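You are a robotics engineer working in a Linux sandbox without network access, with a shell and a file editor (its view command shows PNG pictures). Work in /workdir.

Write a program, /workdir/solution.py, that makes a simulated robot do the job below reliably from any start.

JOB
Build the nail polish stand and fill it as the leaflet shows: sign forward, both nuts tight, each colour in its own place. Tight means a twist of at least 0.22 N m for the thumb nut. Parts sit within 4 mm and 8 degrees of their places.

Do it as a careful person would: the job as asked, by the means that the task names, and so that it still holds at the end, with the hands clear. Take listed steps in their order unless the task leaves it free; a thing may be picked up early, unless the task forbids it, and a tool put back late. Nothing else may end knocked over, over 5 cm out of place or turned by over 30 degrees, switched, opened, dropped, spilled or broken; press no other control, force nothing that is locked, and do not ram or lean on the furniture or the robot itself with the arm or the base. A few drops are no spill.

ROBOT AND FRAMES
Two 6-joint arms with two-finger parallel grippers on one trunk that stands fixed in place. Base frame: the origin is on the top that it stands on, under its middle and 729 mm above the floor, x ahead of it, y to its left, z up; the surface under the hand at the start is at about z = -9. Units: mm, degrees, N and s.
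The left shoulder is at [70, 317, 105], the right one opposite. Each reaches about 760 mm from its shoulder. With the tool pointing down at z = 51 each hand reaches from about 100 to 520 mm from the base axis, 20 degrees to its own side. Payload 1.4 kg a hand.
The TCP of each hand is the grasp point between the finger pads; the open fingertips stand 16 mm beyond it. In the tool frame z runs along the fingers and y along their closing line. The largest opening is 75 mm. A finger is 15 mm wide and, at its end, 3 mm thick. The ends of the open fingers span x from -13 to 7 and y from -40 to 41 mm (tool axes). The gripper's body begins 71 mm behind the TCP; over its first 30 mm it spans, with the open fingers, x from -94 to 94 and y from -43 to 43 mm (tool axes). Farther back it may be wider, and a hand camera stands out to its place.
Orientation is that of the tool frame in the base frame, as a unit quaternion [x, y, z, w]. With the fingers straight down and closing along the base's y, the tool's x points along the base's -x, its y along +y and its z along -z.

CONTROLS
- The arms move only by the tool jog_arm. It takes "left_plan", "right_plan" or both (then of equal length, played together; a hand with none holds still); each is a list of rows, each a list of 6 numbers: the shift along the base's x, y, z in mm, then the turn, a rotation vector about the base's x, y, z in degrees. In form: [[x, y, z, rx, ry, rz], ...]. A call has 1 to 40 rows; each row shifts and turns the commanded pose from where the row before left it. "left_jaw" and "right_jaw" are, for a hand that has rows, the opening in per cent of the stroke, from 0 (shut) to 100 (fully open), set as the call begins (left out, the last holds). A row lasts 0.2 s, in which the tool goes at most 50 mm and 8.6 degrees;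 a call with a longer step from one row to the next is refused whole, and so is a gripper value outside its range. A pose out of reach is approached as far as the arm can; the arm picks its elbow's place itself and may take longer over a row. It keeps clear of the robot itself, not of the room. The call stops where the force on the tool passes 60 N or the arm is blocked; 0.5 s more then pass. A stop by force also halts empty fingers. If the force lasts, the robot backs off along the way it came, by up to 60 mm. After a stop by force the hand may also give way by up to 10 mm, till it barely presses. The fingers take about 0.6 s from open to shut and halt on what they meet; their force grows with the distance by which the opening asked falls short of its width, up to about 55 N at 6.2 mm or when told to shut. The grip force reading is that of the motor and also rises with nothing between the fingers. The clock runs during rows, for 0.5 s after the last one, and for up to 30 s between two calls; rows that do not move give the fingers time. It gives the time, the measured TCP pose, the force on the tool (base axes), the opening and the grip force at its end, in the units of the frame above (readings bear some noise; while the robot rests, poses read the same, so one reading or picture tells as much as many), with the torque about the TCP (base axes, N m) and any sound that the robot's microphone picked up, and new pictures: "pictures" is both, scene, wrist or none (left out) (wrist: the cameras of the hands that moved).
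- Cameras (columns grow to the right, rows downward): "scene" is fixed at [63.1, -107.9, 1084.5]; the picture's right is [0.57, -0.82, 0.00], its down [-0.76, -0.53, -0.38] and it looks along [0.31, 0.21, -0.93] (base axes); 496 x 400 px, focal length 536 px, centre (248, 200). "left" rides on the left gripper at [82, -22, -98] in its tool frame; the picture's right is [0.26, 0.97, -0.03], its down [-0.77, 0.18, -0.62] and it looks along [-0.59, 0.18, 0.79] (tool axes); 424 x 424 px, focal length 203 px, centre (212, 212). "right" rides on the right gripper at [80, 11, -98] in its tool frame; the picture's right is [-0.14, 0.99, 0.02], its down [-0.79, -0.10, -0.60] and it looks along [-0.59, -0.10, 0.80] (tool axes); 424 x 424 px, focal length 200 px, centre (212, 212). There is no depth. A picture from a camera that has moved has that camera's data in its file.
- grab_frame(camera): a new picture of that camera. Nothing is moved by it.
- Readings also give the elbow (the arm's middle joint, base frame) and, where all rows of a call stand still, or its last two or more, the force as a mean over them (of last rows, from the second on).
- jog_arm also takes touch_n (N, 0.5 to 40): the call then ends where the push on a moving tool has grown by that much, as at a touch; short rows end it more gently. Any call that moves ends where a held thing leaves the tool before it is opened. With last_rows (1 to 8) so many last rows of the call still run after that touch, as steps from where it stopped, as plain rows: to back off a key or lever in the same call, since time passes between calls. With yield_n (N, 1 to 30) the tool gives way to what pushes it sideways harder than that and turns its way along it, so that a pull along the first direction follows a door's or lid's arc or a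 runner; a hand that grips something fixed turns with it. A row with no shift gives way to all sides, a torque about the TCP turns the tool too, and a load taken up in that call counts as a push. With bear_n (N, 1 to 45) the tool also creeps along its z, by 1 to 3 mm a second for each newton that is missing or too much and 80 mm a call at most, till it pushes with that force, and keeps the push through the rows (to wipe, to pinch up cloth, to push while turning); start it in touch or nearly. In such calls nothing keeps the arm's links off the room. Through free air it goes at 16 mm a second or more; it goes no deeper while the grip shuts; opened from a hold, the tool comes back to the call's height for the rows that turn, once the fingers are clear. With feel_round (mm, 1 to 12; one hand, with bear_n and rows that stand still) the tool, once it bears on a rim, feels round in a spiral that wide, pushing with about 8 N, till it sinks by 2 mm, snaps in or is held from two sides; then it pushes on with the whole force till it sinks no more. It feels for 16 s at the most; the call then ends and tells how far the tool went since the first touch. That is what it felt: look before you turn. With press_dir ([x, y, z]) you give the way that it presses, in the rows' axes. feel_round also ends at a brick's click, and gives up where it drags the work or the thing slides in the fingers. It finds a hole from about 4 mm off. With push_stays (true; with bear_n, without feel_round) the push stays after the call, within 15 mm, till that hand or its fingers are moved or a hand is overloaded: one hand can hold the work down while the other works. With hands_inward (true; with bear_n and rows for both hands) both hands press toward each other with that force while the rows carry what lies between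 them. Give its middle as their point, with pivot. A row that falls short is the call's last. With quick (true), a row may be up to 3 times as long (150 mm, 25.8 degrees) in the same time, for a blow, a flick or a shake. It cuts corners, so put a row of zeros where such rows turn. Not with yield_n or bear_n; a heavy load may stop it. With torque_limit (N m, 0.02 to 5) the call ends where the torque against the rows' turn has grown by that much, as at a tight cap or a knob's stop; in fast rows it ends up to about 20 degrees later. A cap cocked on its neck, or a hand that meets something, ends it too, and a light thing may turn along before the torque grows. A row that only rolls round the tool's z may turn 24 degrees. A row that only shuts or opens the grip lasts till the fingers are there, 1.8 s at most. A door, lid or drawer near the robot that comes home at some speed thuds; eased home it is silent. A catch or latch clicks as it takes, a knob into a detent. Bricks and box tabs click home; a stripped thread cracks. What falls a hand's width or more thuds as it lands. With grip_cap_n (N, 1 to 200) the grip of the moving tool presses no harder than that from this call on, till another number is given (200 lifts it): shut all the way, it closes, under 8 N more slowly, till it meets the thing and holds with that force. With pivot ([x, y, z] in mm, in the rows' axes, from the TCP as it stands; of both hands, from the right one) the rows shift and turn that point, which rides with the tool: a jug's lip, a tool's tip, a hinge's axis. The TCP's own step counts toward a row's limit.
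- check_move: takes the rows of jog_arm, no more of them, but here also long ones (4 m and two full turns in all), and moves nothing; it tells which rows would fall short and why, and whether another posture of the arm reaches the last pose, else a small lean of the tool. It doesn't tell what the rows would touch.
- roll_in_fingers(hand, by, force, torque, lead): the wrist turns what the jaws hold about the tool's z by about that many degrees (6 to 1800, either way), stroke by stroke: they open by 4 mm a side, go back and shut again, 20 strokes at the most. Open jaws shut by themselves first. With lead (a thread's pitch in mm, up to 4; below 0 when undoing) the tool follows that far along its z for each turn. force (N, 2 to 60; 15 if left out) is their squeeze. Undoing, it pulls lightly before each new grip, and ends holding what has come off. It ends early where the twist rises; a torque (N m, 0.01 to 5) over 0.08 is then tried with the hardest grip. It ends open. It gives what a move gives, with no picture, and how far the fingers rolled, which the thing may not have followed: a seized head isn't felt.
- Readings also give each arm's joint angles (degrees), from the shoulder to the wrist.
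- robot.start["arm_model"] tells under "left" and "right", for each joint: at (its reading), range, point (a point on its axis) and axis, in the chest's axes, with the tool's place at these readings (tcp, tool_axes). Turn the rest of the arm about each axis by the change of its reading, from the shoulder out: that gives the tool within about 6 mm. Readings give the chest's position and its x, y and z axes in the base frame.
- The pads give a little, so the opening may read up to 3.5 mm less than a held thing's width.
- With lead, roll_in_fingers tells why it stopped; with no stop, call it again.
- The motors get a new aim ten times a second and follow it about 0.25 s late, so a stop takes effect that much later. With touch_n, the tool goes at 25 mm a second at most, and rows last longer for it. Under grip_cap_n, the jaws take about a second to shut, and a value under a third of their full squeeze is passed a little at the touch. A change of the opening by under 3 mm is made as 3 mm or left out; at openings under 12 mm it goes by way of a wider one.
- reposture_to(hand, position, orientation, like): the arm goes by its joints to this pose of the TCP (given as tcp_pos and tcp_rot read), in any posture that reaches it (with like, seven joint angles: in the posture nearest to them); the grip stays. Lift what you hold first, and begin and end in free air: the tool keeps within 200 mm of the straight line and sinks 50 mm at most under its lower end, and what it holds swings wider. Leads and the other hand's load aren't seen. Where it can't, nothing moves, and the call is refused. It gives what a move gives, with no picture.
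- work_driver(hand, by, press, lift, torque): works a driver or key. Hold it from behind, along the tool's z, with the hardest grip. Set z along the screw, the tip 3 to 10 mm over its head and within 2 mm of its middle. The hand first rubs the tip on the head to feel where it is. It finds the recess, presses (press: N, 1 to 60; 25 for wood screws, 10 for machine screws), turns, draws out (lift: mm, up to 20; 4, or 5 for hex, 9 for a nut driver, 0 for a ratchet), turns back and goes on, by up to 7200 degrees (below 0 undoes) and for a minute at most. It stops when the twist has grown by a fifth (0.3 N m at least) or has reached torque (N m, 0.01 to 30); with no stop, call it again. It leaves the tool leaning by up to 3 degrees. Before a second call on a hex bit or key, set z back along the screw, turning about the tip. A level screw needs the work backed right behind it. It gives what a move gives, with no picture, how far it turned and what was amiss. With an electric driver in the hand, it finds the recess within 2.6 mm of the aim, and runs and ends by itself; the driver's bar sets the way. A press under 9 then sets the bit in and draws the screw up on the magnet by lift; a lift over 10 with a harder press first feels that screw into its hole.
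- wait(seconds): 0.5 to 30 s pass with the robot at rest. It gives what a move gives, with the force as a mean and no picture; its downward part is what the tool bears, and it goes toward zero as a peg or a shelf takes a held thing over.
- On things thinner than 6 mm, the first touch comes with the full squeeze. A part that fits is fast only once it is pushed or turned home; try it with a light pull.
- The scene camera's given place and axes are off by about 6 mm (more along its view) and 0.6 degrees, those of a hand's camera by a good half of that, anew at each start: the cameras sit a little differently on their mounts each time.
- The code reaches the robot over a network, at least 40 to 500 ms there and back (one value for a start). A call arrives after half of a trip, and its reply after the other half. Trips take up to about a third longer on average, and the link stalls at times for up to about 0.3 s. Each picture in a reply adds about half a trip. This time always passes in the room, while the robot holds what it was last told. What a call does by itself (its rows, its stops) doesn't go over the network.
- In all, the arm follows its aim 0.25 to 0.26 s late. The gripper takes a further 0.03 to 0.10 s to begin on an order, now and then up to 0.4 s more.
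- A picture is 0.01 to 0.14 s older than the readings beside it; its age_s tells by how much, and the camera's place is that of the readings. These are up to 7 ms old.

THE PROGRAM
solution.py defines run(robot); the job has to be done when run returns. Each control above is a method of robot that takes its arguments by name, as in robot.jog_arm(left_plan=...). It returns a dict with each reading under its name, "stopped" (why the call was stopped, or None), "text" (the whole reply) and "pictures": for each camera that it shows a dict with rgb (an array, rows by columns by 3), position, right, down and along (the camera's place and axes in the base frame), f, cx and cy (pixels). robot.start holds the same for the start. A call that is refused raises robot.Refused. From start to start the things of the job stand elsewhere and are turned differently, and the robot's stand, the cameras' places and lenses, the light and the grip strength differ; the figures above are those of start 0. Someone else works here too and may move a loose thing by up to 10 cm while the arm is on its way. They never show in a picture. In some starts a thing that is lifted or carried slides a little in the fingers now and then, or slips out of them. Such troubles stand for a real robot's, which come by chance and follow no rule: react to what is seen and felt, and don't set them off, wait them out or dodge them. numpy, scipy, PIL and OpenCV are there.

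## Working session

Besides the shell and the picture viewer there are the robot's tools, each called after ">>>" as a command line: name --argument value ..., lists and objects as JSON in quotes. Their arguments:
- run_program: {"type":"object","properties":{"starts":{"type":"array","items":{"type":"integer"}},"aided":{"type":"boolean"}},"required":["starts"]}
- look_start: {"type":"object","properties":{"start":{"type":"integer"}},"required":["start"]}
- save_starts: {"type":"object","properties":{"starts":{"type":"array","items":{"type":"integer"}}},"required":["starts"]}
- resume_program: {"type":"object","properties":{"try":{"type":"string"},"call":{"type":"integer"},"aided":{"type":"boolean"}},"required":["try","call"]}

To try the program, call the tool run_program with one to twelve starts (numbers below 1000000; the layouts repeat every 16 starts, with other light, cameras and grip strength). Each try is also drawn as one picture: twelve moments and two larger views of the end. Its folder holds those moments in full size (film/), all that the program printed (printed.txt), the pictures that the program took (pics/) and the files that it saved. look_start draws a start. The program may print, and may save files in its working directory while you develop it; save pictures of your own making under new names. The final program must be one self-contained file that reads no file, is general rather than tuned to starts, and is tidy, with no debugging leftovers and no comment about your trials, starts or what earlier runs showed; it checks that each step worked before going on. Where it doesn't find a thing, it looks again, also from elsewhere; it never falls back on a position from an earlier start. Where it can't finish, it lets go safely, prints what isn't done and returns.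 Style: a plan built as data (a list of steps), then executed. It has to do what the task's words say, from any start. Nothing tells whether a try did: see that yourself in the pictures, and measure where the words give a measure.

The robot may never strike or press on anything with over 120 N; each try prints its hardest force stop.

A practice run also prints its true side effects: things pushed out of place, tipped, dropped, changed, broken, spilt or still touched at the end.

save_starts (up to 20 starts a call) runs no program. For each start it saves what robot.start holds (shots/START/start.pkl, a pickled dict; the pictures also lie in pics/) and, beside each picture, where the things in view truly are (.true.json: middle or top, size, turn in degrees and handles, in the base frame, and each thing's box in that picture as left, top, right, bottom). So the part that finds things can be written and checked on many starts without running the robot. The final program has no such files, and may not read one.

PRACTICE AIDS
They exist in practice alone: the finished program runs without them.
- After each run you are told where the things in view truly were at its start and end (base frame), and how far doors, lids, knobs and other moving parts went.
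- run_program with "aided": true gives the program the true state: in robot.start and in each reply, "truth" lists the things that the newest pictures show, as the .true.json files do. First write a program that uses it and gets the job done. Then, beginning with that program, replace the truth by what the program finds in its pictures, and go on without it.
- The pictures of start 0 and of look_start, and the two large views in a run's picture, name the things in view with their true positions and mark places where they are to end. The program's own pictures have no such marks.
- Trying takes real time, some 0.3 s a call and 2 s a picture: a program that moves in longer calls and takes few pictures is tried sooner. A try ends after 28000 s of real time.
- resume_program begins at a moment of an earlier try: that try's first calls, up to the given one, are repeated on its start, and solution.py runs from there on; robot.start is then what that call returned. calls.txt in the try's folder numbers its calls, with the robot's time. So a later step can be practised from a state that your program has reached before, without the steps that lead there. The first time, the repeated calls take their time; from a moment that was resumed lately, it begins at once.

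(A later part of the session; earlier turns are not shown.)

```bash
cd /workdir && cat src/hand.py src/parts.py src/find.py src/scene.py
```

```text
# ---------------------------------------------------------------- the hand in its own camera

# Cuts through a finger from its tip up: z, x of its back edge, thickness.
FINGER_CUTS = ((16, -6, 2.8), (-10, -29, 7.2), (-30, -50, 16), (-50, -76, 25), (-62, -97, 30), (-72, -97, 32))
FINGER_FRONT = 7.0


def finger_shape(way):
    """The edges of a finger that its hand's camera sees against the background."""
    shape = Shape("dark").solid((-97, -1, -110), (-96, 1, -109))
    shape.line((5.9, way * 3.36, 12.55), (6.1, way * 7.31, -10.45), EX, way * EY / 5 - EX)
    shape.line((6.1, way * 9.32, -15.45), (6.4, way * 22.11, -46.45), EX, way * EY / 5 - EX)
    shape.line((5.9, -way * 0.5, 15.75), (5.9, way * 1.5, 15.75), EX, EZ)
    shape.line((-7.2, -way * 0.17, 13.55), (-27.5, way * 0.57, -8.45), -way * EY, -EX)
    if way > 0:
        shape.line((6.4, -32, -62.95), (6.4, -25, -62.95), EX, EZ)
    return shape


FINGER_SHAPES = {way: finger_shape(way) for way in (-1, 1)}


def fingers_in(shot):
    fingers = [Thing("finger", shape, pose(way * EY * shot.width[shot.side] / 2))
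               for way, shape in FINGER_SHAPES.items()]
    for finger in fingers:
        finger.holder = shot.side
    return fingers


def hand_mask(shot):
    mask = np.zeros(shot.rgb.shape[:2], np.uint8)
    half = shot.width[shot.side] / 2
    pieces = [[(x, y, z) for x in (-97, 8) for y in (-45, 45) for z in (-63, -140)]]
    for way in (-1, 1):
        for cuts in zip(FINGER_CUTS, FINGER_CUTS[1:]):
            pieces.append([(x, way * (half + y), z) for z, back, thick in cuts
                           for x in (back, FINGER_FRONT - 1) for y in (0, thick)])
    for piece in pieces:
        pixels = np.clip(shot.project(apply(shot.tool[shot.side][0], piece)), -2000, 2000)
        cv2.fillConvexPoly(mask, cv2.convexHull(np.round(pixels).astype(np.int32)), 1)
    return mask


def clear_of_hand(shot):
    """1 where the shot shows something else than its own hand."""
    if "clear" not in shot.maps:
        shot.maps["clear"] = 1 - cv2.dilate(hand_mask(shot), np.ones((5, 5), np.uint8))
    return shot.maps["clear"]


# ---------------------------------------------------------------- the room that an arm takes

FINGER_LEVELS = (16, 11, 6, 0, -6, -13, -21, -30, -40, -51, -62)
LINK_SHAPES = {0: Shape(None).post(0, 0, 58, -105, 45),
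               1: Shape(None).post(0, 0, 48, -35, 300),
               2: Shape(None).solid((-40, -42, -38), (60, 42, 95)).solid((60, -38, 25), (278, 38, 95)),
               3: Shape(None).solid((-33, -33, -107), (82, 33, 0))}
LINK_BALLS = {1: [(0, 0, z, 48) for z in (130, 200, 264)],
              2: [(x, 0, 60, 42) for x in (45, 95, 145, 195, 245)],
              3: [(0, 0, -74, 36), (62, 0, -74, 36), (50, 0, -30, 30)]}


def finger_cut(z):
    """The x of a finger's back edge and its thickness at this z."""
    levels, backs, widths = np.array(FINGER_CUTS[::-1], float).T
    return np.interp(z, levels, backs), np.interp(z, levels, widths)


def camera_middle(mount):
    return apply(mount, (0, 0, -16))


@functools.lru_cache(None)
def gripper_balls(width):
    balls = []
    for z in FINGER_LEVELS:
        back, thick = finger_cut(z)
        for x in np.linspace(back, FINGER_FRONT, 3 + int(-back / 14)):
            balls += [(x, way * (width / 2 + y), z, 0) for way in (-1, 1) for y in (0, thick)]
    balls += [(x, y, z, 10) for x in np.linspace(-88, -1, 6) for y in np.linspace(-36, 36, 6) for z in (-72, -96)]
    balls += [(x, y, -84, 10) for x in (-88, -1) for y in np.linspace(-36, 36, 6)]
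    return np.array(balls + [(-44, 0, z, 31) for z in (-105, -122, -140)], float)


def hand_balls(width, mount):
    """Balls (x, y, z, radius) in the tool frame that stand for a hand with its camera."""
    camera = camera_middle(mount)
    stalk = [(*(t * camera + (1 - t) * np.array([-20, 0, -120])), 12) for t in (0.2, 0.35, 0.5, 0.65, 0.8)]
    return np.vstack([gripper_balls(round(width)), stalk, (*camera, 21)])


def hand_shape(width, mount):
    camera = camera_middle(mount)
    shape = Shape(None).solid((-97, -45, -105), (8, 45, -63)).post(-44, 0, 30, -166, -105)
    shape.solid(camera - 17, camera + 17).solid((-20, min(camera[1], 0) - 8, -130), (camera[0], max(camera[1], 0) + 8, -106))
    for low, high in zip(FINGER_LEVELS, FINGER_LEVELS[1:]):
        back, thick = finger_cut(high)
        for way in (-1, 1):
            shape.solid((back, way * (width / 2 - 0.5), low + 1), (FINGER_FRONT + 1, way * (width / 2 + thick + 1), high))
    return shape


def arm_solids(calibration, q, width):
    """The (shape, pose) pairs of an arm with its hand."""
    frames = calibration.frames(q)
    links = [(shape, frames[link]) for link, shape in LINK_SHAPES.items()]
    return links + [(hand_shape(width, calibration.mount), frames[-1])]


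def moved_balls(T, balls):
    balls = np.asarray(balls, float)
    return np.c_[apply(T, balls[:, :3]), balls[:, 3]]


class Obstacles:
    """The solids of several (shape, pose) pairs."""

    FAR = 40.0

    def __init__(self, placed):
        self.centre = np.vstack([apply(T, shape.solids[:, :3]) for shape, T in placed])
        self.axes = np.array([T[:3, :3] for shape, T in placed for _ in shape.solids])
        solids = np.vstack([shape.solids for shape, _ in placed])
        self.half, self.is_round = solids[:, 3:6], solids[:, 6] > 0
        self.extent = np.einsum("nij,nj->ni", np.abs(self.axes), self.half) + self.FAR

    def gap(self, balls):
        """The least distance between the balls and the solids, FAR at most."""
        low, high = (balls[:, :3] - balls[:, 3:]).min(0), (balls[:, :3] + balls[:, 3:]).max(0)
        near = ((self.centre + self.extent > low) & (self.centre - self.extent < high)).all(1)
        if not near.any():
            return self.FAR
        offset = np.abs(self.axes[near].transpose(0, 2, 1) @ (balls[:, :3].T - self.centre[near, :, None]))
        is_round = self.is_round[near]
        offset[is_round, 0], offset[is_round, 1] = np.hypot(offset[is_round, 0], offset[is_round, 1]), -99
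        offset -= self.half[near, :, None]
        distance = np.sqrt((np.maximum(offset, 0) ** 2).sum(1)) + np.minimum(offset.max(1), 0)
        return min(self.FAR, (distance - balls[:, 3]).min())


# ---------------------------------------------------------------- the kit

# The stand's frame lies on the middle of the base's top, with x to the back and y to the left.
BOARD_TOP, TABLE_TOP = -16.3, -28.3
RAIL_Y, RAIL_TOP = 100.0, 15.6
STEPS = ((35.0, 76.0), (-9.0, 51.0), (-53.0, 26.0))
STUD_X, POST_TOP, STUD_TOP = 67.0, 146.0, 164.0
POCKETS_Y = (67.5, 22.5, -22.5, -67.5)
SHELF_TOP, POCKET_FLOOR, SIGN_BAR = 11.0, 4.0, 6.0
LEAFLET_POSE = pose((248.2, 0, 0), rot(EY * 30))


def base_shape():
    shape = Shape("gold").box((-90.1, -119.8, -13.5), (89.2, 119.8, 0))
    shape.rectangle(-82.2, 0, 4.1, 50, 0, 0)
    for y in (-RAIL_Y, RAIL_Y):
        shape.box((-81.2, y - 9, 0), (81.2, y + 9, RAIL_TOP), face=6)
        shape.rectangle(0, y, 75.45, 3.2, RAIL_TOP, 14, face=6, hole=True)
    return shape


def side_shape():
    shape = Shape("pink").solid((59, -3, 0), (75, 3, POST_TOP)).post(STUD_X, 0, 2.3, POST_TOP, STUD_TOP)
    shape.flank(STUD_X, 0, (2.2, POST_TOP + 3), (2.2, STUD_TOP - 2))
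    corners = [(-75, 0), (75, 0), (75, POST_TOP), (59, POST_TOP)]
    for x, z in STEPS:
        corners += [(corners[-1][0], z), (x + 8, z), (x + 8, z + 11.7), (x + 6.5, z + 13.2),
                    (x - 6.5, z + 13.2), (x - 8, z + 11.7), (x - 8, z), (x - 22, z)]
        shape.solid((x - 22, -3, 0), (75, 3, z)).solid((x - 8, -3, z), (x + 8, 3, z + 12.5))
    shape.prism([(x, -3, z) for x, z in corners], -EY, 6)
    return shape


def shelf_shape():
    shape = Shape("white").box((-21, -111, 0), (21, 111, SHELF_TOP))
    for y in POCKETS_Y:
        shape.ring((0, y, SHELF_TOP), 14.56, EZ, 7, hole=True)
    for y in (-RAIL_Y, RAIL_Y):
        shape.rectangle(0, y, 8.6, 3.6, SHELF_TOP, 11, hole=True)
    return shape


def sign_shape():
    shape = Shape("pink").box((-9, -111, 0), (9, 111, SIGN_BAR)).box((-2.3, -64.8, SIGN_BAR), (2.3, 64.8, 41.8))
    for y in (-RAIL_Y, RAIL_Y):
        shape.ring((0, y, SIGN_BAR), 3.2, EZ, 6, hole=True)
    return shape


def nut_shape():
    shape = Shape("gold").post(0, 0, 12.5, 4, 14).post(0, 0, 6, 0, 4)
    shape.ring((0, 0, 14), 12.5, EZ, 10)
    shape.ring((0, 0, 14), 2.55, EZ, 10, hole=True)
    shape.ring((0, 0, 4), 12.5, -EZ, 10)
    shape.flank(0, 0, (12.5, 5), (12.5, 13))
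    return shape


def bottle_shape():
    shape = Shape(None).post(0, 0, 13.3, 1, 34).post(0, 0, 7.6, 34, 50).post(0, 0, 6.6, 50, 69)
    shape.flank(0, 0, (13.7, 5), (13.7, 29))
    shape.flank(0, 0, (7.9, 40), (6.6, 67))
    shape.ring((0, 0, 1), 13.2, -EZ, 30)
    shape.ring((0, 0, 38), 8, -EZ, 30)
    shape.ring((0, 0, 69), 6.5, EZ, 30)
    return shape


def bench_shape():
    shape = Shape(None).solid((-600, -1500, -100), (900, 1200, TABLE_TOP))
    shape.solid((-112, -553, TABLE_TOP), (218, 327, BOARD_TOP))
    for x in (137, 199):
        shape.solid((x - 9, -93, BOARD_TOP), (x + 9, 69, 0))
    return shape


BASE, SIDE, SHELF, SIGN = base_shape(), side_shape(), shelf_shape(), sign_shape()
NUT, BOTTLE, BENCH = nut_shape(), bottle_shape(), bench_shape()
LEAFLET = Shape(None).solid((0, -117, -30), (60, 303, 277))


# ---------------------------------------------------------------- finding things in pictures

def features_of(shot):
    sift = cv2.SIFT_create(700, contrastThreshold=0.015, enable_precise_upscale=True)
    mask = cv2.erode(clear_of_hand(shot), np.ones((13, 13), np.uint8))
    spots, looks = sift.detectAndCompute(cv2.cvtColor(shot.rgb, cv2.COLOR_RGB2GRAY), mask)
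    if looks is None:
        return np.zeros((0, 2)), np.zeros((0, 128), np.float32)
    return np.array([spot.pt for spot in spots]), np.sqrt(looks / looks.sum(1, keepdims=True))


def tones(shot, rgb):
    """Redness, blueness and lightness (logarithms) against the grey of the shot's own hand."""
    if "grey" not in shot.maps:
        hand = cv2.erode(hand_mask(shot), np.ones((11, 11), np.uint8)) > 0
        shot.maps["grey"] = np.log(np.median(shot.rgb[hand], axis=0) + 6).astype(np.float32)
    logs = np.log(np.asarray(rgb, np.float32) + 6) - shot.maps["grey"]
    return np.stack([logs[..., 0] - logs[..., 1], logs[..., 2] - logs[..., 1], logs.max(-1)], -1)


def colour_map(shot, colour):
    """How much each pixel looks like one of the kit's materials, from 0 to 1."""
    if colour == "dark":
        return -np.log(shot.rgb.max(2) + np.float32(10))
    if colour not in shot.maps:
        red, blue, _ = np.moveaxis(tones(shot, cv2.GaussianBlur(shot.rgb, (0, 0), 0.7)), -1, 0)
        margins = {"pink": (10 * (red - 0.15), 12 * (blue + 0.03)),
                   "gold": (-10 * (blue + 0.29), 10 * (0.3 - red), 10 * (red + 0.05)),
                   "white": (16 * (blue + 0.06), 12 * (0.12 - np.abs(red)), 10 * (0.18 - blue))}[colour]
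        shot.maps[colour] = np.uint8(255 * np.clip(np.min(margins, 0) + 0.5, 0, 1))
    return shot.maps[colour] / np.float32(255)


def colour_share(shots, colour, points):
    """In what share of the shots that see it each point has the colour."""
    total, count = 0, 0.7
    for shot in shots:
        pixels = shot.project(points)
        seen = shot.inside(pixels) * sample(clear_of_hand(shot), pixels)
        total, count = total + seen * sample(colour_map(shot, colour), pixels), count + seen
    return total / count


def grid(low, high, step):
    xs, ys = np.arange(low[0], high[0] + step / 2, step), np.arange(low[1], high[1] + step / 2, step)
    return np.stack(np.meshgrid(xs, ys, 0, indexing="ij"), -1)[:, :, 0]


def peaks(scores, size, count):
    """Indices of the highest local maxima, best first."""
    spots = np.argwhere(scores == ndimage.maximum_filter(scores, size, mode=("wrap", "nearest", "nearest")))
    return spots[np.argsort(-scores[tuple(spots.T)])[:count]]


def by_colour(shots, shape, levels, ground, area, yaws, count, step=3.0):
    """Likely (score, pose) pairs of a shape upright on a ground frame, from its cuts at some levels."""
    cells = grid(*area, step)
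    shares = [colour_share(shots, shape.colour, apply(ground, cells + EZ * z)).astype(np.float32) for z in levels]
    reach = step * math.ceil((np.linalg.norm(shape.half[:2]) + 15) / step)
    patch = grid((-reach, -reach), (reach, reach), step)
    scores = np.zeros((len(yaws),) + cells.shape[:2], np.float32)
    for z, share in zip(levels, shares):
        cut = shape.distance((patch + EZ * z).reshape(-1, 3)).reshape(patch.shape[:2]) < 1
        away = ndimage.distance_transform_edt(~cut) * step
        rim = (away > 5) & (away < 14)
        kernel = np.float32(cut / cut.sum() - 0.7 * rim / rim.sum()) / len(levels)
        for k, yaw in enumerate(yaws):
            turn = cv2.getRotationMatrix2D((reach / step, reach / step), float(yaw), 1)
            scores[k] += cv2.filter2D(share, -1, cv2.warpAffine(kernel, turn, kernel.shape), borderType=cv2.BORDER_CONSTANT)
    return [(scores[k, i, j], ground @ pose(cells[i, j], rot(EZ * yaws[k]))) for k, i, j in peaks(scores, 5, count)]


def slopes(shot):
    """Each pixel's edge direction (doubled angle), scaled by how clear the edge is."""
    logs = np.log(cv2.GaussianBlur(shot.rgb.astype(np.float32), (0, 0), 0.7) + 15)
    x, y = cv2.Sobel(logs, -1, 1, 0) / 8, cv2.Sobel(logs, -1, 0, 1) / 8
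    tensor = np.dstack([(x * x - y * y).sum(2), 2 * (x * y).sum(2), (x * x + y * y).sum(2)])
    tensor = cv2.GaussianBlur(tensor, (0, 0), 0.6)
    return tensor[..., :2] / (tensor[..., 2:] + 0.05 ** 2)


def by_edges(shots, shape, rests, ground, area, others, count, step=2.5, block=24):
    """Likely (score, pose) pairs of a small shape in any of its rest poses on a ground frame."""
    cells = grid(*area, step)
    total, weight = np.zeros((2, len(rests)) + cells.shape[:2], np.float32)
    for shot in shots:
        field = np.dstack([slopes(shot), np.ones(shot.rgb.shape[:2], np.float32)]) * clear_of_hand(shot)[..., None]
        field[[0, -1]] = field[:, [0, -1]] = 0
        for i, j in np.ndindex(*-(-np.array(cells.shape[:2]) // block)):
            part = np.s_[i * block:(i + 1) * block, j * block:(j + 1) * block]
            spots = apply(ground, cells[part] + EZ * apply(rests[0], shape.centre)[2])
            shown = sample(field, shot.project(spots))[..., 2] > 0
            if not shown.any() or np.linalg.norm(spots[0, 0] - shot.camera[:3, 3]) > 2.7 * shot.f:
                continue
            shown[shown] = ~hidden(shot.camera[:3, 3], spots[shown], others)
            for k, rest in enumerate(rests):
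                T = ground @ pose(cells[part].mean((0, 1))) @ rest
                edges = EdgeMatch(shot, shape, T, [], 0, border=-999)
                some = np.s_[::max(1, len(edges.points) // 20)]
                (x, y), points = edges.normal[some].T, apply(T, edges.points[some])
                seen = sample(field, shot.project((spots[shown] - spots.mean((0, 1)))[:, None] + points))
                agree = np.maximum(seen[..., 0] * (x * x - y * y) + seen[..., 1] * 2 * x * y, 0)
                total[k][part][shown] += agree ** 2 @ edges.weight[some]
                weight[k][part][shown] += seen[..., 2] @ edges.weight[some]
    scores = total / (weight + 4)
    return [(scores[k, i, j], ground @ pose(cells[i, j]) @ rests[k]) for k, i, j in peaks(scores, (3, 7, 7), count)]


# ---------------------------------------------------------------- the scene

BOARD_AREA = ((-125, -600), (250, 345))
RESTING = (6, 6, 1.5, 1, 1, 5)
SHAPES = {"side": SIDE, "shelf": SHELF, "sign": SIGN, "nut": NUT, "bottle": BOTTLE}
COUNTS = {"side": 2, "shelf": 3, "sign": 1, "nut": 2, "bottle": 12}
LEAST_SUPPORT = {"side": 0.5, "shelf": 0.6, "sign": 0.55, "nut": 0.6, "bottle": 0.52}


def share(support):
    return support[0] / (support[1] + 20)


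def nearest_shots(shots, point, count=8):
    seeing = [shot for shot in shots if shot.inside(shot.project(point), -20)]
    return sorted(seeing, key=lambda shot: np.linalg.norm(shot.camera[:3, 3] - point)
                  * (2 - sample(clear_of_hand(shot), shot.project([point]))[0]))[:count]


class Scene(Estimate):
    """The stand and the loose parts."""

    base = None

    def on_stand(self, x=0.0, y=0.0, z=0.0):
        return self.base.T @ pose((x, y, z))

    def all(self, name, loose=False):
        return [thing for thing in self.things if thing.name == name and not (loose and thing.seat)]

    def calibrate(self, shots):
        """Calibrate both arms from many shots and find the base in them."""
        untaught = self.covariance.copy()
        self.update(shots[:8], [], ((10, 3.0, True), (5, 1.5, True), (2, 0.7, False)), fingers=True)
        for shot in shots:
            shot.maps.clear()
            shot.refresh()
        features, with_fingers = [features_of(shot) for shot in shots], self.covariance
        for tolerance, scales in ((0.2, (8, 4, 2, 1)), (0.012, (1, 0.6))):
            self.covariance = with_fingers.copy()
            bundle = Bundle(shots, feature_tracks(shots, features, tolerance))
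            self.update(shots, [], [(0, scale, False) for scale in scales], bundle)
        guesses = [by_colour(shots, BASE, [10], pose(EZ * z), ((100, -300), (550, 500)), np.arange(-90, 90, 4), 1)[0]
                   for z in range(-6, 50, 9)]
        base = Thing("base", BASE, max(guesses, key=lambda guess: guess[0])[1])
        self.covariance = untaught
        if share(self.try_fit(shots, base, WIDE[1:], (20, 20, 20, 1.5, 1.5, 5))) < 0.3:
            raise Failed("the base is not in sight")
        base.T, base.seat, self.base = pose(base.T[:3, 3], rot(EZ * yaw_of(base.T))), (0, 0, 0), base
        self.doubt(base, (30, 30, 30, 0.01, 0.01, 5))
        self.update(shots, [base], WIDE[1:], bundle, fingers=True)
        self.doubt(base, (0.01,) * 6)
        self.fixtures = [(BENCH, base.T), (LEAFLET, base.T @ LEAFLET_POSE)]

    def candidates(self, shots, name, area, count):
        """Poses at which a part of this kind may stand."""
        board, shape = self.on_stand(z=BOARD_TOP), SHAPES[name]
        if name in ("nut", "bottle"):
            others = [(thing.shape, thing.T) for thing in self.things if thing.holder is None] + self.fixtures
            return by_edges(shots, shape, [pose()], board, area, others, 2 * count + 3)
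        if name == "side":
            return by_colour(shots, shape, (35, 60, 100), board, area, np.arange(0, 360, 5), 8)
        levels = (10,) if name == "shelf" else (5, 30)
        return [guess for lift in (10, 0) for guess in
                by_colour(shots, shape, levels, shifted(board, EZ * lift), area, np.arange(-90, 90, 4), 2 * count + 2)]

    def find(self, shots, name, area=BOARD_AREA, guesses=None):
        """Take up the parts of a kind that are not yet known, as far as the shots show them."""
        shape, sigma = SHAPES[name], (8, 8, 3, 4, 4, 6) if name == "side" else RESTING
        schedule = {"side": ROUGH, "shelf": WIDE[1:], "sign": WIDE[1:]}.get(name, FINE)
        missing = COUNTS[name] - len(self.all(name))
        if guesses is None:
            guesses = self.candidates(shots, name, area, missing) if missing else []

        def merit(thing):
            if self.overlaps(thing):
                return 0
            support = self.try_fit(nearest_shots(shots, apply(thing.T, shape.centre)), thing, schedule, sigma)
            return 0 if self.overlaps(thing) else share(support)

        for thing in sorted((Thing(name, shape, T) for _, T in guesses), key=merit, reverse=True):
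            if len(self.all(name)) < COUNTS[name] and merit(thing) > LEAST_SUPPORT[name]:
                self.doubt(thing, sigma)
                support = self.update(nearest_shots(shots, apply(thing.T, shape.centre)), [thing], FINE[1:])
                log("found", name, (inv(self.base.T) @ thing.T)[:3, 3], rotvec(inv(self.base.T) @ thing.T), share(support[thing]))  # DEV
        return len(self.all(name)) == COUNTS[name]

    def overlaps(self, thing):
        solids = thing.shape.solids
        cores = moved_balls(thing.T, np.c_[solids[:, :3], solids[:, 3:6].min(1)])
        others = [(other.shape, other.T) for other in self.things if other is not thing and other.holder is None]
        return Obstacles(others + self.fixtures[1:]).gap(cores) < -2.5

    def track(self, shots, thing, sigma, schedule=FINE, least=0.6):
        """Measure a thing anew, together with the stand; gives whether it is seen near its known pose."""
        before = thing.T
        support = self.try_fit(shots, thing, schedule, sigma)
        seen = support[0] > max(least * support[1], 8)
        if seen:
            self.doubt(thing, sigma)
            stand = [other for other in self.things if other.seat and other is not thing and other.name != "bottle"]
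            support = self.update(shots, [thing] + stand, FINE[1:])
            log("track", thing.name, difference(thing.T, before), [t.name[:2] + "%d/%d" % tuple(s) for t, s in support.items() if s[1]])  # DEV
        else:
            log("LOST", thing.name, difference(thing.T, before), support)  # DEV
            thing.T = before
        show(self, shots)  # DEV
        return seen
```

```bash
cd /workdir && cat src/arms.py src/grasps.py dev/ex6.py dev/lib.py dev/d1.py dev/d3.py dev/u.py
```

```text
# ---------------------------------------------------------------- driving the joints

STIFFNESS = np.radians([80, 80, 80, 10, 10, 10]) * 1000  # N mm for each degree
FULLY_OPEN = 75.0


class Failed(Exception):
    """A step did not work out."""


def tool_at(side, q):
    return chain(side, q)[-1]


def paced(side, waypoints, millimetres=40.0, degrees=6.5):
    """Joint angles, row by row, along straight lines between waypoints, easing in and out."""
    rows = []
    for a, b in zip(waypoints, waypoints[1:]):
        poses = [tool_at(side, a + (b - a) * t) for t in np.linspace(0, 1, 6)]
        steps = np.array([difference(B, A) for A, B in zip(poses, poses[1:])]).reshape(-1, 2, 3)
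        need = 5 * (np.linalg.norm(steps, axis=2) / (millimetres, degrees)).max()
        shares = np.ones(1) if need < 0.3 else np.r_[0.3, np.ones(math.ceil(max(need - 0.6, 0))), 0.3]
        rows += [a + (b - a) * t for t in np.cumsum(shares) / shares.sum()]
    return rows


class Friction:
    """By how much each joint trails its command: a bias, and a lag against its way of turning."""

    def __init__(self):
        self.state = np.c_[np.zeros(6), [0.22, 0.6, 0.65, 0.5, 0.42, 0.42]]
        self.covariance = np.tile(np.diag([0.3 ** 2, 0.25 ** 2]), (6, 1, 1))
        self.way = np.zeros(6)

    def lead(self, turn):
        """How far the command has to lead a joint that is to turn by this much more."""
        self.way = np.clip(self.way + turn / 0.15, -1, 1)
        return self.state[:, 0] + self.way * self.state[:, 1]

    def learn(self, lag, turned):
        self.covariance[:, 0, 0] += 0.03 ** 2 + 0.0015 * min(np.abs(turned).max(), 40)
        self.covariance[:, 1, 1] += 0.015 ** 2
        for joint in np.flatnonzero((np.abs(turned) > 0.3) & (np.abs(self.way) == 1)):
            row = np.array([1, self.way[joint]])
            gain = self.covariance[joint] @ row / (row @ self.covariance[joint] @ row + 0.15 ** 2)
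            self.state[joint] += gain * np.clip(lag[joint] - row @ self.state[joint], -0.7, 0.7)
            self.covariance[joint] -= np.outer(gain, row @ self.covariance[joint])
        self.state[:, 1] = np.clip(self.state[:, 1], 0.1, 1.8)


class Drive:
    """The robot's controls in terms of joint angles, with what was last commanded and read."""

    def __init__(self, robot, scene):
        self.robot, self.scene = robot, scene
        self.q = {side: joints_for(side, read_pose(robot.start, side))[0] for side in SIDES}
        self.command = dict(self.q)
        self._note(robot.start)

    def _note(self, reply):
        self.reply = reply
        for side in SIDES:
            q = joints_for(side, read_pose(reply, side))[0]
            if np.abs(q - self.q[side]).max() > 0.3:
                self.scene.arm_moved(side, np.abs(q - self.q[side]).max())
            self.q[side] = q

    def play(self, paths, opening=None, look=(), **options):
        """Command rows of joint angles for one or both arms; gives the shots of the cameras in look."""
        paths = {side: [self.command[side]] + list(paths.get(side, [])) for side in {*paths, *look}}
        rows = []
        for k in range(1, max(map(len, paths.values())) + bool(look)):
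            steps = np.array([difference(*(tool_at(side, path[min(n, len(path) - 1)]) for n in (k, k - 1)))
                              for side, path in paths.items()])
            pieces = int((np.linalg.norm(steps.reshape(-1, 2, 3), axis=2) / (49, 8.5)).max()) + 1
            rows += [steps / pieces] * pieces
        for side, width in (opening or {}).items():
            options[side + "_jaw"] = float(np.clip(100 * width / FULLY_OPEN, 0, 100))
        for first in range(0, len(rows), 40):
            for n, side in enumerate(paths):
                options[side + "_plan"] = [row[n].round(4).tolist() for row in rows[first:first + 40]]
            if look and first + 40 >= len(rows):
                options["pictures"] = "wrist"
            self._note(self.robot.jog_arm(**options))
            if self.reply["stopped"]:
                self.command.update({side: self.q[side] for side in paths})
                raise Failed(self.reply["stopped"])
        self.command.update({side: path[-1] for side, path in paths.items()})
        return [Shot(self.reply, side, self.scene.calibration) for side in look]


# ---------------------------------------------------------------- one arm among the things

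HOME = {"left": np.array([30.0, -28, 6, -14, 0, 0]), "right": np.array([-10.0, -28, 6, -14, 0, 0])}
LEVERS = np.radians([450, 450, 400, 280, 200, 130])  # mm that the hand goes for each degree
TRAVEL_GAP = 16.0


class Arm:
    def __init__(self, side, drive, scene):
        self.side, self.drive, self.scene = side, drive, scene
        self.calibration = scene.calibration[side]
        self.friction = Friction()
        self.random = np.random.default_rng(len(side))
        self.held = self.other = None

    @property
    def q(self):
        return self.drive.q[self.side]

    @property
    def width(self):
        return self.drive.reply[self.side + "_width"]

    @property
    def tool(self):
        return self.calibration.tool(self.q)[0]

    def solids(self, q=None):
        solids = arm_solids(self.calibration, self.q if q is None else q, self.width)
        return solids + ([(self.held.shape, solids[-1][1] @ self.held.T)] if self.held else [])

    def room(self, without=(), more=()):
        """What the arm must keep clear of, apart from the other arm."""
        things = [(thing.shape, thing.T) for thing in self.scene.things if not thing.holder and thing not in without]
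        feet = [(LINK_SHAPES[0], calibration.foot) for calibration in self.scene.calibration.values()]
        return Obstacles(things + self.scene.fixtures + feet + list(more))

    def balls(self, width=None):
        balls = hand_balls(self.width if width is None else width, self.calibration.mount)
        return np.vstack([balls, moved_balls(self.held.T, self.held.shape.balls())]) if self.held else balls

    def gap(self, q, room, balls):
        frames = self.calibration.frames(q)
        links = np.vstack([moved_balls(frames[link], some) for link, some in LINK_BALLS.items()])
        return min(room.gap(moved_balls(frames[-1], balls)), room.gap(links))

    def route(self, goal, width=None):
        """Waypoints from here to the goal that keep clear of everything."""
        room, balls = self.room(more=self.other.solids()), self.balls(width)
        ends = np.array([self.q, goal])
        end_gaps = np.array([self.gap(q, room, balls) for q in ends])

        def spare(q):
            wanted = min(TRAVEL_GAP, (end_gaps - 1.5 + 0.06 * np.linalg.norm((q - ends) * LEVERS, axis=1)).min())
            return self.gap(q, room, balls) - wanted

        @functools.lru_cache(None)
        def is_free(i, j):
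            length, gone = np.abs(nodes[j] - nodes[i]) @ LEVERS, 3.0
            while gone < length:
                left = spare(nodes[i] + (nodes[j] - nodes[i]) * gone / length)
                if left < 0:
                    return False
                gone += 8 + left
            return True

        nodes = list(ends)
        for count in (0, 40, 80, 160):
            for t in self.random.choice([0, 0, 0.3, 0.5, 0.7, 1, 1], count):
                q = ends[0] + (ends[1] - ends[0]) * t
                q = q + self.random.normal((0, -12, -8, 0, 0, 0), (8, 8, 8, 10, 12, 15)) * self.random.uniform(0.3, 1.6)
                q = np.clip(q, JOINT_LOW + 2, JOINT_HIGH - 2)
                if q[2] > -55 and spare(q) > 0:
                    nodes.append(q)
            lengths = spatial.distance.squareform(spatial.distance.pdist(np.array(nodes) * LEVERS)) + 60
            for _ in range(3 * len(nodes)):
                before = sparse.csgraph.dijkstra(lengths, indices=0, return_predecessors=True)[1]
                if before[1] < 0:
                    break
                way = [1]
                while way[0]:
                    way.insert(0, before[way[0]])
                blocked = next((pair for pair in zip(way, way[1:]) if not is_free(*sorted(pair))), None)
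                if blocked is None:
                    return [nodes[i] for i in way]
                lengths[blocked] = lengths[blocked[::-1]] = 0
        raise Failed("the %s arm has no free way" % self.side)

    def commands(self, path):
        return [q + self.friction.lead(q - before) for before, q in zip([self.q] + path, path)]

    def follow(self, path, opening=None, look=(), push=None, **options):
        """Go along joint readings; push holds the joint torques of each row when the hand is in touch."""
        start, commands = self.q, self.commands(path)
        if push is not None:
            commands = list(np.array(commands) + np.asarray(push) / STIFFNESS)
        shots = self.drive.play({self.side: commands}, None if opening is None else {self.side: opening}, look, **options)
        if push is None:
            self.friction.learn(commands[-1] - self.q, self.q - start)
        return shots

    def travel(self, goal, opening=None, look=()):
        """Go through free air to joint readings or to a tool pose."""
        goal = self.calibration.readings_for(goal) if np.ndim(goal) == 2 else goal
        width = max(self.width, opening or 0)
        if self.gap(goal, Obstacles(self.other.solids()), self.balls(width)) < 20:
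            self.other.go_home()
        try:
            waypoints = self.route(goal, width)
        except Failed:
            self.other.go_home()
            waypoints = self.route(goal, width)
        log("travel", self.side, goal, len(waypoints))  # DEV
        return self.follow(paced(self.side, waypoints, 28 if self.held else 36), opening, look)

    def go_home(self):
        if np.abs(self.q - HOME[self.side]).max() > 3:
            self.follow(paced(self.side, self.route(HOME[self.side])))

    def line(self, T, step=12.0):
        """Joint readings along the straight way to a tool pose."""
        start = self.tool
        change = difference(T, start)
        count = math.ceil(max(np.linalg.norm(change[:3]) / step, np.linalg.norm(change[3:]) / 4, 0.1))
        return [self.calibration.readings_for(nudged(start, change * k / count)) for k in range(1, count + 1)]

    def move(self, T, step=12.0, **options):
        return self.follow(self.line(T, step), **options)

    def settle(self, T, points=((0, 0, 0),), within=0.8, tries=4):
        """Correct the tool's pose till its points lie sideways within so many mm of their places."""
        for _ in range(tries):
            miss = (apply(self.tool, points) - apply(T, points)) * (1, 1, 0.5)
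            if np.linalg.norm(miss, axis=1).max() < within:
                break
            self.move(T)
        log("settle", _, difference(self.tool, T))  # DEV

    def grip(self, opening, look=(), **options):
        """Move the fingers while the arm keeps its command."""
        return self.drive.play({self.side: [self.drive.command[self.side]]}, {self.side: opening}, look, **options)

    def look(self):
        return self.drive.play({}, look=[self.side])

    def viewpoint(self, points, others=(), unlike=(), elevation=40.0, reach=(120, 320)):
        """Joint readings from which the camera sees the points well, from another side than the eyes in unlike."""
        points = np.asarray(points, float)
        middle, room, balls = points.mean(0), self.room(more=others), self.balls(FULLY_OPEN)
        blockers = [(thing.shape, thing.T) for thing in self.scene.things if not thing.holder] + list(others)
        mount, choices = self.calibration.mount, []
        heading = math.degrees(math.atan2(*(middle - ARM_FOOT[self.side])[1::-1]))
        for yaw, lean, roll, far, x, y in self.random.uniform((-130, -25, -45, reach[0], -0.5, -0.75),
                                                              (130, 60, 45, reach[1], 0.5, -0.1), (1200, 6)):
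            R = hand_turn(heading + yaw, lean, roll)
            T = pose(middle - R @ apply(mount, far * unit((x, y, 1))), R)
            q, margin = self.calibration.roughly_for(T)
            if margin > 3:
                camera = T @ mount
                local, toward = apply(inv(camera), points), unit(camera[:3, 3] - middle)
                framed = (np.abs(local[:, :2] / local[:, 2:] - (0, -0.42)) < (0.8, 0.42)).all(1)
                cost = (far / 100 + abs(math.degrees(math.asin(toward[2])) - elevation) / 25 + 4 * (1 - framed.mean())
                        + sum(2.5 * (toward @ unit(eye - middle)) ** 4 for eye in unlike) + np.abs(q - self.q).max() / 200)
                choices.append((cost, q, camera[:3, 3]))
        best = (np.inf, None)
        for cost, q, eye in sorted(choices, key=lambda choice: choice[0]):
            if cost < best[0] and self.gap(q, room, balls) > 28:
                best = min(best, (cost + 4 * hidden(eye, points, blockers, 1).mean(), q), key=lambda choice: choice[0])
        return best[1]


# ---------------------------------------------------------------- choosing grips

Grip = collections.namedtuple("Grip", "T width opening cost")
Hop = collections.namedtuple("Hop", "cost arm grip turn goal")


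def side_grips():
    spots = ((-9, 48, 0.3), (5, 44, 0.2), (22, 50, 0), (24, 64, 0), (35, 74, 0.3), (67, 110, 2), (67, 135, 2.5))
    return [Grip(pose((x, 0, z), hand_turn(yaw, lean)), 6, opening, cost + abs(lean - 25) / 60 + yaw / 90 + 25 / opening)
            for x, z, cost in spots for yaw in (0, 180) for lean in range(-60, 71, 10) for opening in (17, 28)]


def shelf_grips():
    return [Grip(pose((0, y, 11), hand_turn(90, lean)), 42, opening, abs(y) / 40 + abs(lean - 15) / 40 + 12 / (opening - 42))
            for y in (0, -20, -40, -60, -80, 30) for lean in range(-25, 51, 5) for opening in (52, 60)]


def sign_grips():
    return [Grip(pose((0, y, 29), hand_turn(yaw, lean)), 4.6, 26, abs(y) / 40 + abs(lean - 15) / 40)
            for y in (0, -25, 25, -50, 50) for yaw in (-90, 90) for lean in range(-45, 56, 5)]


def nut_grips():
    return [Grip(pose((0, 0, 10.5), hand_turn(0, lean)) @ pose((0, 0, -7)), 25, opening, abs(lean - 25) / 40 + 12 / (opening - 25))
            for lean in range(0, 46, 5) for opening in (35, 45)]


def bottle_grips():
    by_cap = [Grip(pose((0, 0, 57), hand_turn(0, lean)) @ pose((0, 0, -3)), 14, 34, abs(lean - 20) / 50)
              for lean in (-60, -50, -40, -20, 0, 10, 20, 30, 35, 40, 45, 50, 60)]
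    by_body = [Grip(pose((0, 0, 20), hand_turn(0, lean)) @ pose((0, 0, -8)), 27.5, 46, 2 + abs(abs(lean) - 90) / 50)
               for lean in (-130, -110, -90, -70, 70, 90, 110, 130)]
    return by_cap + by_body


def turns(count):
    return [pose(rotation=rot(EZ * angle)) for angle in np.arange(count) * 360 / count]


GRIPS = {"side": side_grips(), "shelf": shelf_grips(), "sign": sign_grips(), "nut": nut_grips(), "bottle": bottle_grips()}
SYMMETRY = {"side": turns(1), "shelf": turns(2), "sign": turns(1), "nut": turns(24), "bottle": turns(24)}
LIFT = 32.0


class Station:
    """A pose of a thing at which it is taken or set down, with the cost of each grip there."""

    def __init__(self, thing, T, room):
        self.name, self.T, self.room = thing.name, T, room
        self.known = {}

    def best(self, arm, index):
        """The cost of a grip here, and the turn of the thing onto itself that it takes."""
        if (arm, index) not in self.known:
            grip, choices = GRIPS[self.name][index], []
            for turn in SYMMETRY[self.name]:
                T = self.T @ turn @ grip.T
                if T[2, 2] < -0.2:
                    q, margin = arm.calibration.roughly_for(T)
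                    if margin > 3:
                        margin = min(margin, arm.calibration.roughly_for(shifted(T, EZ * LIFT))[1])
                    if margin > 3:
                        choices.append((6 / margin + (q[4] / 70) ** 2 + (q[5] / 130) ** 2, turn, T, q))
            best, balls = (np.inf, None), hand_balls(grip.opening, arm.calibration.mount)
            upper = balls[:, 2] < -20
            for cost, turn, T, q in sorted(choices, key=lambda choice: choice[0]):
                if cost < best[0]:
                    placed = moved_balls(T, balls)
                    gap = min(self.room.gap(placed[upper]) - 3, 2 * self.room.gap(placed[~upper]))
                    for lift in (0.3, 0.6, 1.0) if gap > 0 else ():
                        gap = min(gap, self.room.gap(placed + (0, 0, lift * LIFT, 0)) - 2)
                    if gap > 0 and arm.gap(q, self.room, balls[-1:]) > 3:
                        best = min(best, (cost + 8 / (gap + 1), turn), key=lambda choice: choice[0])
            self.known[arm, index] = best
        return self.known[arm, index]


def best_hop(arms, start, end):
    """The best way to carry a thing from one station to another in one grip, or None."""
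    best = None
    for index, grip in sorted(enumerate(GRIPS[start.name]), key=lambda pair: pair[1].cost):
        for arm in arms:
            limit = np.inf if best is None else best.cost
            first, second = (end, start) if len(end.known) > len(start.known) else (start, end)
            if grip.cost < limit and grip.cost + first.best(arm, index)[0] < limit:
                cost = grip.cost + first.best(arm, index)[0] + second.best(arm, index)[0]
                if cost < limit:
                    best = Hop(cost, arm, grip, start.best(arm, index)[1], end.T @ end.best(arm, index)[1])
    return best
import pickle
SURVEY = {"left": ((35, -17, 6, -10, 12, 38), (36, -2, -6, -8, 22, 78), (50, 4, -14, -8, -8, 95), (32, -6, -2, -22, -10, -15), (50, -16, 3, -8, -25, -70),
                   (19, 0, -6, -15, -40, -62), (0, -35, 15, -8, 0, 0), (-21, -8, -1, -10, 32, 56), (-8, -2, -10, -10, -12, 88), (-36, -14, 0, -8, 0, 6),
                   (-42, -4, -3, -20, 25, 45), (4, -12, -2, -8, 14, -88)),
          "right": ((-20, -30, 12, -8, 4, 15), (-35, -5, -3, -14, 30, 50), (-38, 4, -14, -8, -8, 95), (-9, -8, 0, -15, -24, -45), (15, -4, -8, -8, 12, -88), (4, 3, -11, -22, 0, 0),
                    (-18, -10, 2, -8, 40, 78), (35, -26, 9, -8, -6, -16), (40, -3, -4, -15, -35, -60), (26, -4, -2, -27, 13, 20),
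                    (22, -2, -9, -8, -5, 75), (45, -11, -2, -10, -2, -5))}
class Rec:
    def __init__(s,r):s.r=r;s.start=r.start;s.log=[r.start]
    def jog_arm(s,**k):d=s.r.jog_arm(**k);s.log.append(d);return d
def run(robot):
    robot=Rec(robot);E=Estimate(robot.start);A=Arms(robot,E)
    paths={}
    for s in SIDES:
        T=tool_at(s,A.q[s]);out=unit((T[:3,3]-ARM_FOOT[s])*(1,1,0));way=[A.q[s]]
        for z,lean in((170,14),(225,28)):way.append(joints_for(s,pose((*T[:2,3],z),rot(cross(out,EZ)*lean)@T[:3,:3]))[0])
        paths[s]=paced(s,way)
    A.play(paths)
    for k in range(12):
        A.play({s:paced(s,[A.command[s],np.array(SURVEY[s][k],float)]) for s in SIDES},look=SIDES)
    pickle.dump(robot.log,open('log.pkl','wb'))
import os;os.environ['OPENBLAS_NUM_THREADS']='1'
import sys
from u import *
for f in 'kin calib shape edges estimate hand parts arms find scene grasps'.split():exec(compile(open(f'/workdir/src/{f}.py').read(),f'/workdir/src/{f}.py','exec'))
cv2.setNumThreads(1)
def draw(E,v,things=None,s=2,crop=None):
    v.refresh();im=cv2.resize(v.rgb,None,fx=s,fy=s,interpolation=cv2.INTER_CUBIC)
    for t in things or E.things:
        m=E.match(v,t,2)
        if not len(m.points):continue
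        m.equations(t.pose_in(v),.6)
        for p,e in zip(m.pixels,m.miss):cv2.circle(im,tuple(np.round((p+.5)*s-.5).astype(int)),1,(0,255,0) if abs(e)<.5 else (0,80,255) if abs(e)<1 else (255,0,0),-1)
    return im[::-1,::-1]
log=lambda *a:None
show=lambda *a:None
def mkarms(E,start):
    D=Drive(type('R',(),dict(start=start)),E);A=[Arm(s,D,E) for s in SIDES];A[0].other=A[1];A[1].other=A[0];return D,A
from lib import *
for n in map(int,sys.argv[1:]):
    L=slog(n);E=Scene(L[0]);A,_=mkarms(E,L[0]);S=[];t0=time.process_time()
    for d in L[1:]:
        A._note(d)
        if d.get('pictures'):S+=[Shot(d,s,E.calibration) for s in SIDES]
    E.calibrate(S)
    ok=[E.find(S,k,*a) for k,a in(('side',()),('sign',()),('shelf',()),('nut',(((-112,-370),(218,-110)),)),('bottle',(((-112,60),(218,330)),)))]
    print(n,ok,len(E.things),'t %.1f'%(time.process_time()-t0),flush=True)
    for v in S:v.maps={}
    pickle.dump((E,S,L[-1]),open(f'/tmp/c{n}.pkl','wb'))
from lib import *
def fm(h):
    if h is None:return '---'
    G=h.grip.T;return '%s%.1f(%d,%d,%d|%d)'%(h.arm.side[0].upper(),h.cost,*G[:3,3],round(np.degrees(np.arctan2(-G[2,0],-G[2,2]))))
for n in map(int,sys.argv[1:]):
    E,S,d=pickle.load(open(f'/tmp/c{n}.pkl','rb'));D,A=mkarms(E,d);t0=time.process_time();o=str(n)
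    def hop(t,seat):
        r=A[0].room([t]);return best_hop(A,Station(t,t.T,r),Station(t,E.on_stand(*seat),r))
    sd=sorted(E.all('side'),key=lambda t:t.T[0,3])
    for t in sd:o+=' '+'/'.join(fm(hop(t,(0,y,0))) for y in(100,-100))
    for t,y in zip(sd,(100,-100)):t.T=E.on_stand(0,y,0)
    o+='\n   sh'
    for t,(x,z) in zip(sorted(E.all('shelf'),key=lambda t:t.T[0,3]),STEPS):o+=' '+fm(hop(t,(x,0,z)));t.T=E.on_stand(x,0,z)
    t=E.all('sign')[0];o+=' sign '+fm(hop(t,(67,0,146)));t.T=t.T@turns(2)[1];o+=' flip '+fm(hop(t,(67,0,146)));t.T=E.on_stand(67,0,146);o+='\n   nut'
    for t,y in zip(E.all('nut'),(100,-100)):o+=' '+fm(hop(t,(67,y,164)));t.T=E.on_stand(67,y,152)
    o+=' b'
    for t,(x,y,z) in zip(E.all('bottle'),[(x,y,z+4) for x,z in STEPS for y in POCKETS_Y]):o+=' '+fm(hop(t,(x,y,z))).replace(',0,59','').replace(',0,58','');t.T=E.on_stand(x,y,z)
    print(o,'t%.0f'%(time.process_time()-t0),flush=True)
import pickle,json,numpy as np,cv2
from PIL import Image
np.set_printoptions(precision=2,suppress=True,linewidth=160)
def shot(i): return pickle.load(open(f'/workdir/shots/{i}/start.pkl','rb'))
def ray(p,u,v): 
    d=np.array(p['along'])+np.array(p['right'])*(u-p['cx'])/p['f']+np.array(p['down'])*(v-p['cy'])/p['f']; return np.array(p['position']),d
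def hit(p,u,v,z):
    o,d=ray(p,u,v); return o+d*(z-o[2])/d[2]
def tile(ims,n,path,scale=1):
    h=max(i.shape[0] for i in ims);w=max(i.shape[1] for i in ims)
    M=np.zeros((h*((len(ims)+n-1)//n),w*n,3),np.uint8)
    for k,i in enumerate(ims):
        if i.ndim==2:i=np.dstack([i]*3)
        M[k//n*h:k//n*h+i.shape[0],k%n*w:k%n*w+i.shape[1]]=i
    if scale!=1: M=cv2.resize(M,None,fx=scale,fy=scale,interpolation=cv2.INTER_CUBIC if scale>1 else cv2.INTER_AREA)
    Image.fromarray(M).save(path)
def proj(v,P):
    L=(P-v['C'][:3,3])@v['C'][:3,:3];return L[...,:2]/np.maximum(L[...,2:],1e-3)*v['f']+211.5
def ortho(V,o,a,b,ra,rb,s=5,n=1,skip=0,grid=10,both=False):
    o,a,b=map(np.array,(o,a,b));A,B=np.meshgrid(np.arange(ra[0],ra[1],1/s),np.arange(rb[1],rb[0],-1/s));P=o+A[...,None]*a+B[...,None]*b
    nn=np.cross(a,b);sc=[]
    for v in V:
        p=P[::20,::20];uv=proj(v,p);d=v['C'][:3,3]-p;r=np.linalg.norm(d,axis=-1);c=d@nn/r
        if both:c=abs(c)
        sc.append((((uv>0)&(uv<[424,215])).all(-1)).mean()**3*np.mean(c/r**2))
    ims=[cv2.remap(V[i]['rgb'],proj(V[i],P).astype(np.float32),None,cv2.INTER_CUBIC) for i in np.argsort(sc)[::-1][skip:skip+n]]
    im=np.median(ims,0).astype(np.uint8)
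    for x in range(int(np.ceil(ra[0]/grid))*grid,ra[1],grid):
        c=int((x-ra[0])*s);im[::6,c]=(0,255,255);cv2.putText(im,str(x),(c+1,10),0,.35,(0,0,255))
    for y in range(int(np.ceil(rb[0]/grid+.01))*grid,rb[1],grid):
        c=int((rb[1]-y)*s);im[c,::6]=(0,255,255);cv2.putText(im,str(y),(0,c-1),0,.35,(0,0,255))
    return im
def crops(V,p,half,n=8,size=260,minv=230):
    p=np.array(p,float);c=[]
    for v in V:
        uv=proj(v,p);d=np.linalg.norm(v['C'][:3,3]-p)
        if (uv>15).all() and uv[0]<409 and uv[1]<minv:c.append((d/v['f'],v))
    c.sort(key=lambda a:a[0]);ims=[]
    for _,v in c[:n]:
        z=p-v['C'][:3,3];z/=np.linalg.norm(z);a=np.cross(z,[0,0,1]);a/=np.linalg.norm(a);b=np.cross(a,z)
        g=np.linspace(-half,half,size);A,B=np.meshgrid(g,-g);im=cv2.remap(v['rgb'],proj(v,p+A[...,None]*a+B[...,None]*b).astype(np.float32),None,cv2.INTER_CUBIC)
        for t in range(-int(half//5)*5,int(half),5):
            k=int((t+half)/2/half*(size-1));im[-6:,k]=(0,255,255);im[k,:6]=(0,255,255)
        cv2.putText(im,'el%d'%np.degrees(np.arcsin(-z[2])),(8,12),0,.4,(0,0,255));ims.append(im)
    return ims
import glob
def slog(n): return pickle.load(open(glob.glob(f'/workdir/runs/0[01][09]_start{n}/log.pkl')[0],'rb'))
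```

```bash
cd /workdir && ls /tmp/c*.pkl; ls v | head -80; ls runs; ls runs/009_start100; cat runs/009_start100/calls.txt | cut -c1-200 | head -5
```

```text
/tmp/c100.pkl
/tmp/c101.pkl
/tmp/c102.pkl
/tmp/c103.pkl
/tmp/c104.pkl
/tmp/c105.pkl
/tmp/c106.pkl
/tmp/c107.pkl
/tmp/c108.pkl
/tmp/c109.pkl
/tmp/c110.pkl
/tmp/c111.pkl
/tmp/c96.pkl
/tmp/c97.pkl
/tmp/c98.pkl
/tmp/c99.pkl
a.png
b.png
m.png
002_start1
004_start0
005_start0
005_start2
005_start5
006_start0
007_start0
008_start5
009_start100
009_start101
009_start102
009_start103
009_start104
009_start105
009_start106
009_start107
009_start108
009_start109
009_start110
009_start111
010_start96
010_start97
010_start98
010_start99
calls.txt
film
film.png
log.pkl
pics
printed.txt
solution.py
1 2.2 s jog_arm
2 5.4 s jog_arm
3 7.8 s jog_arm
4 10.5 s jog_arm
5 15.3 s jog_arm
```

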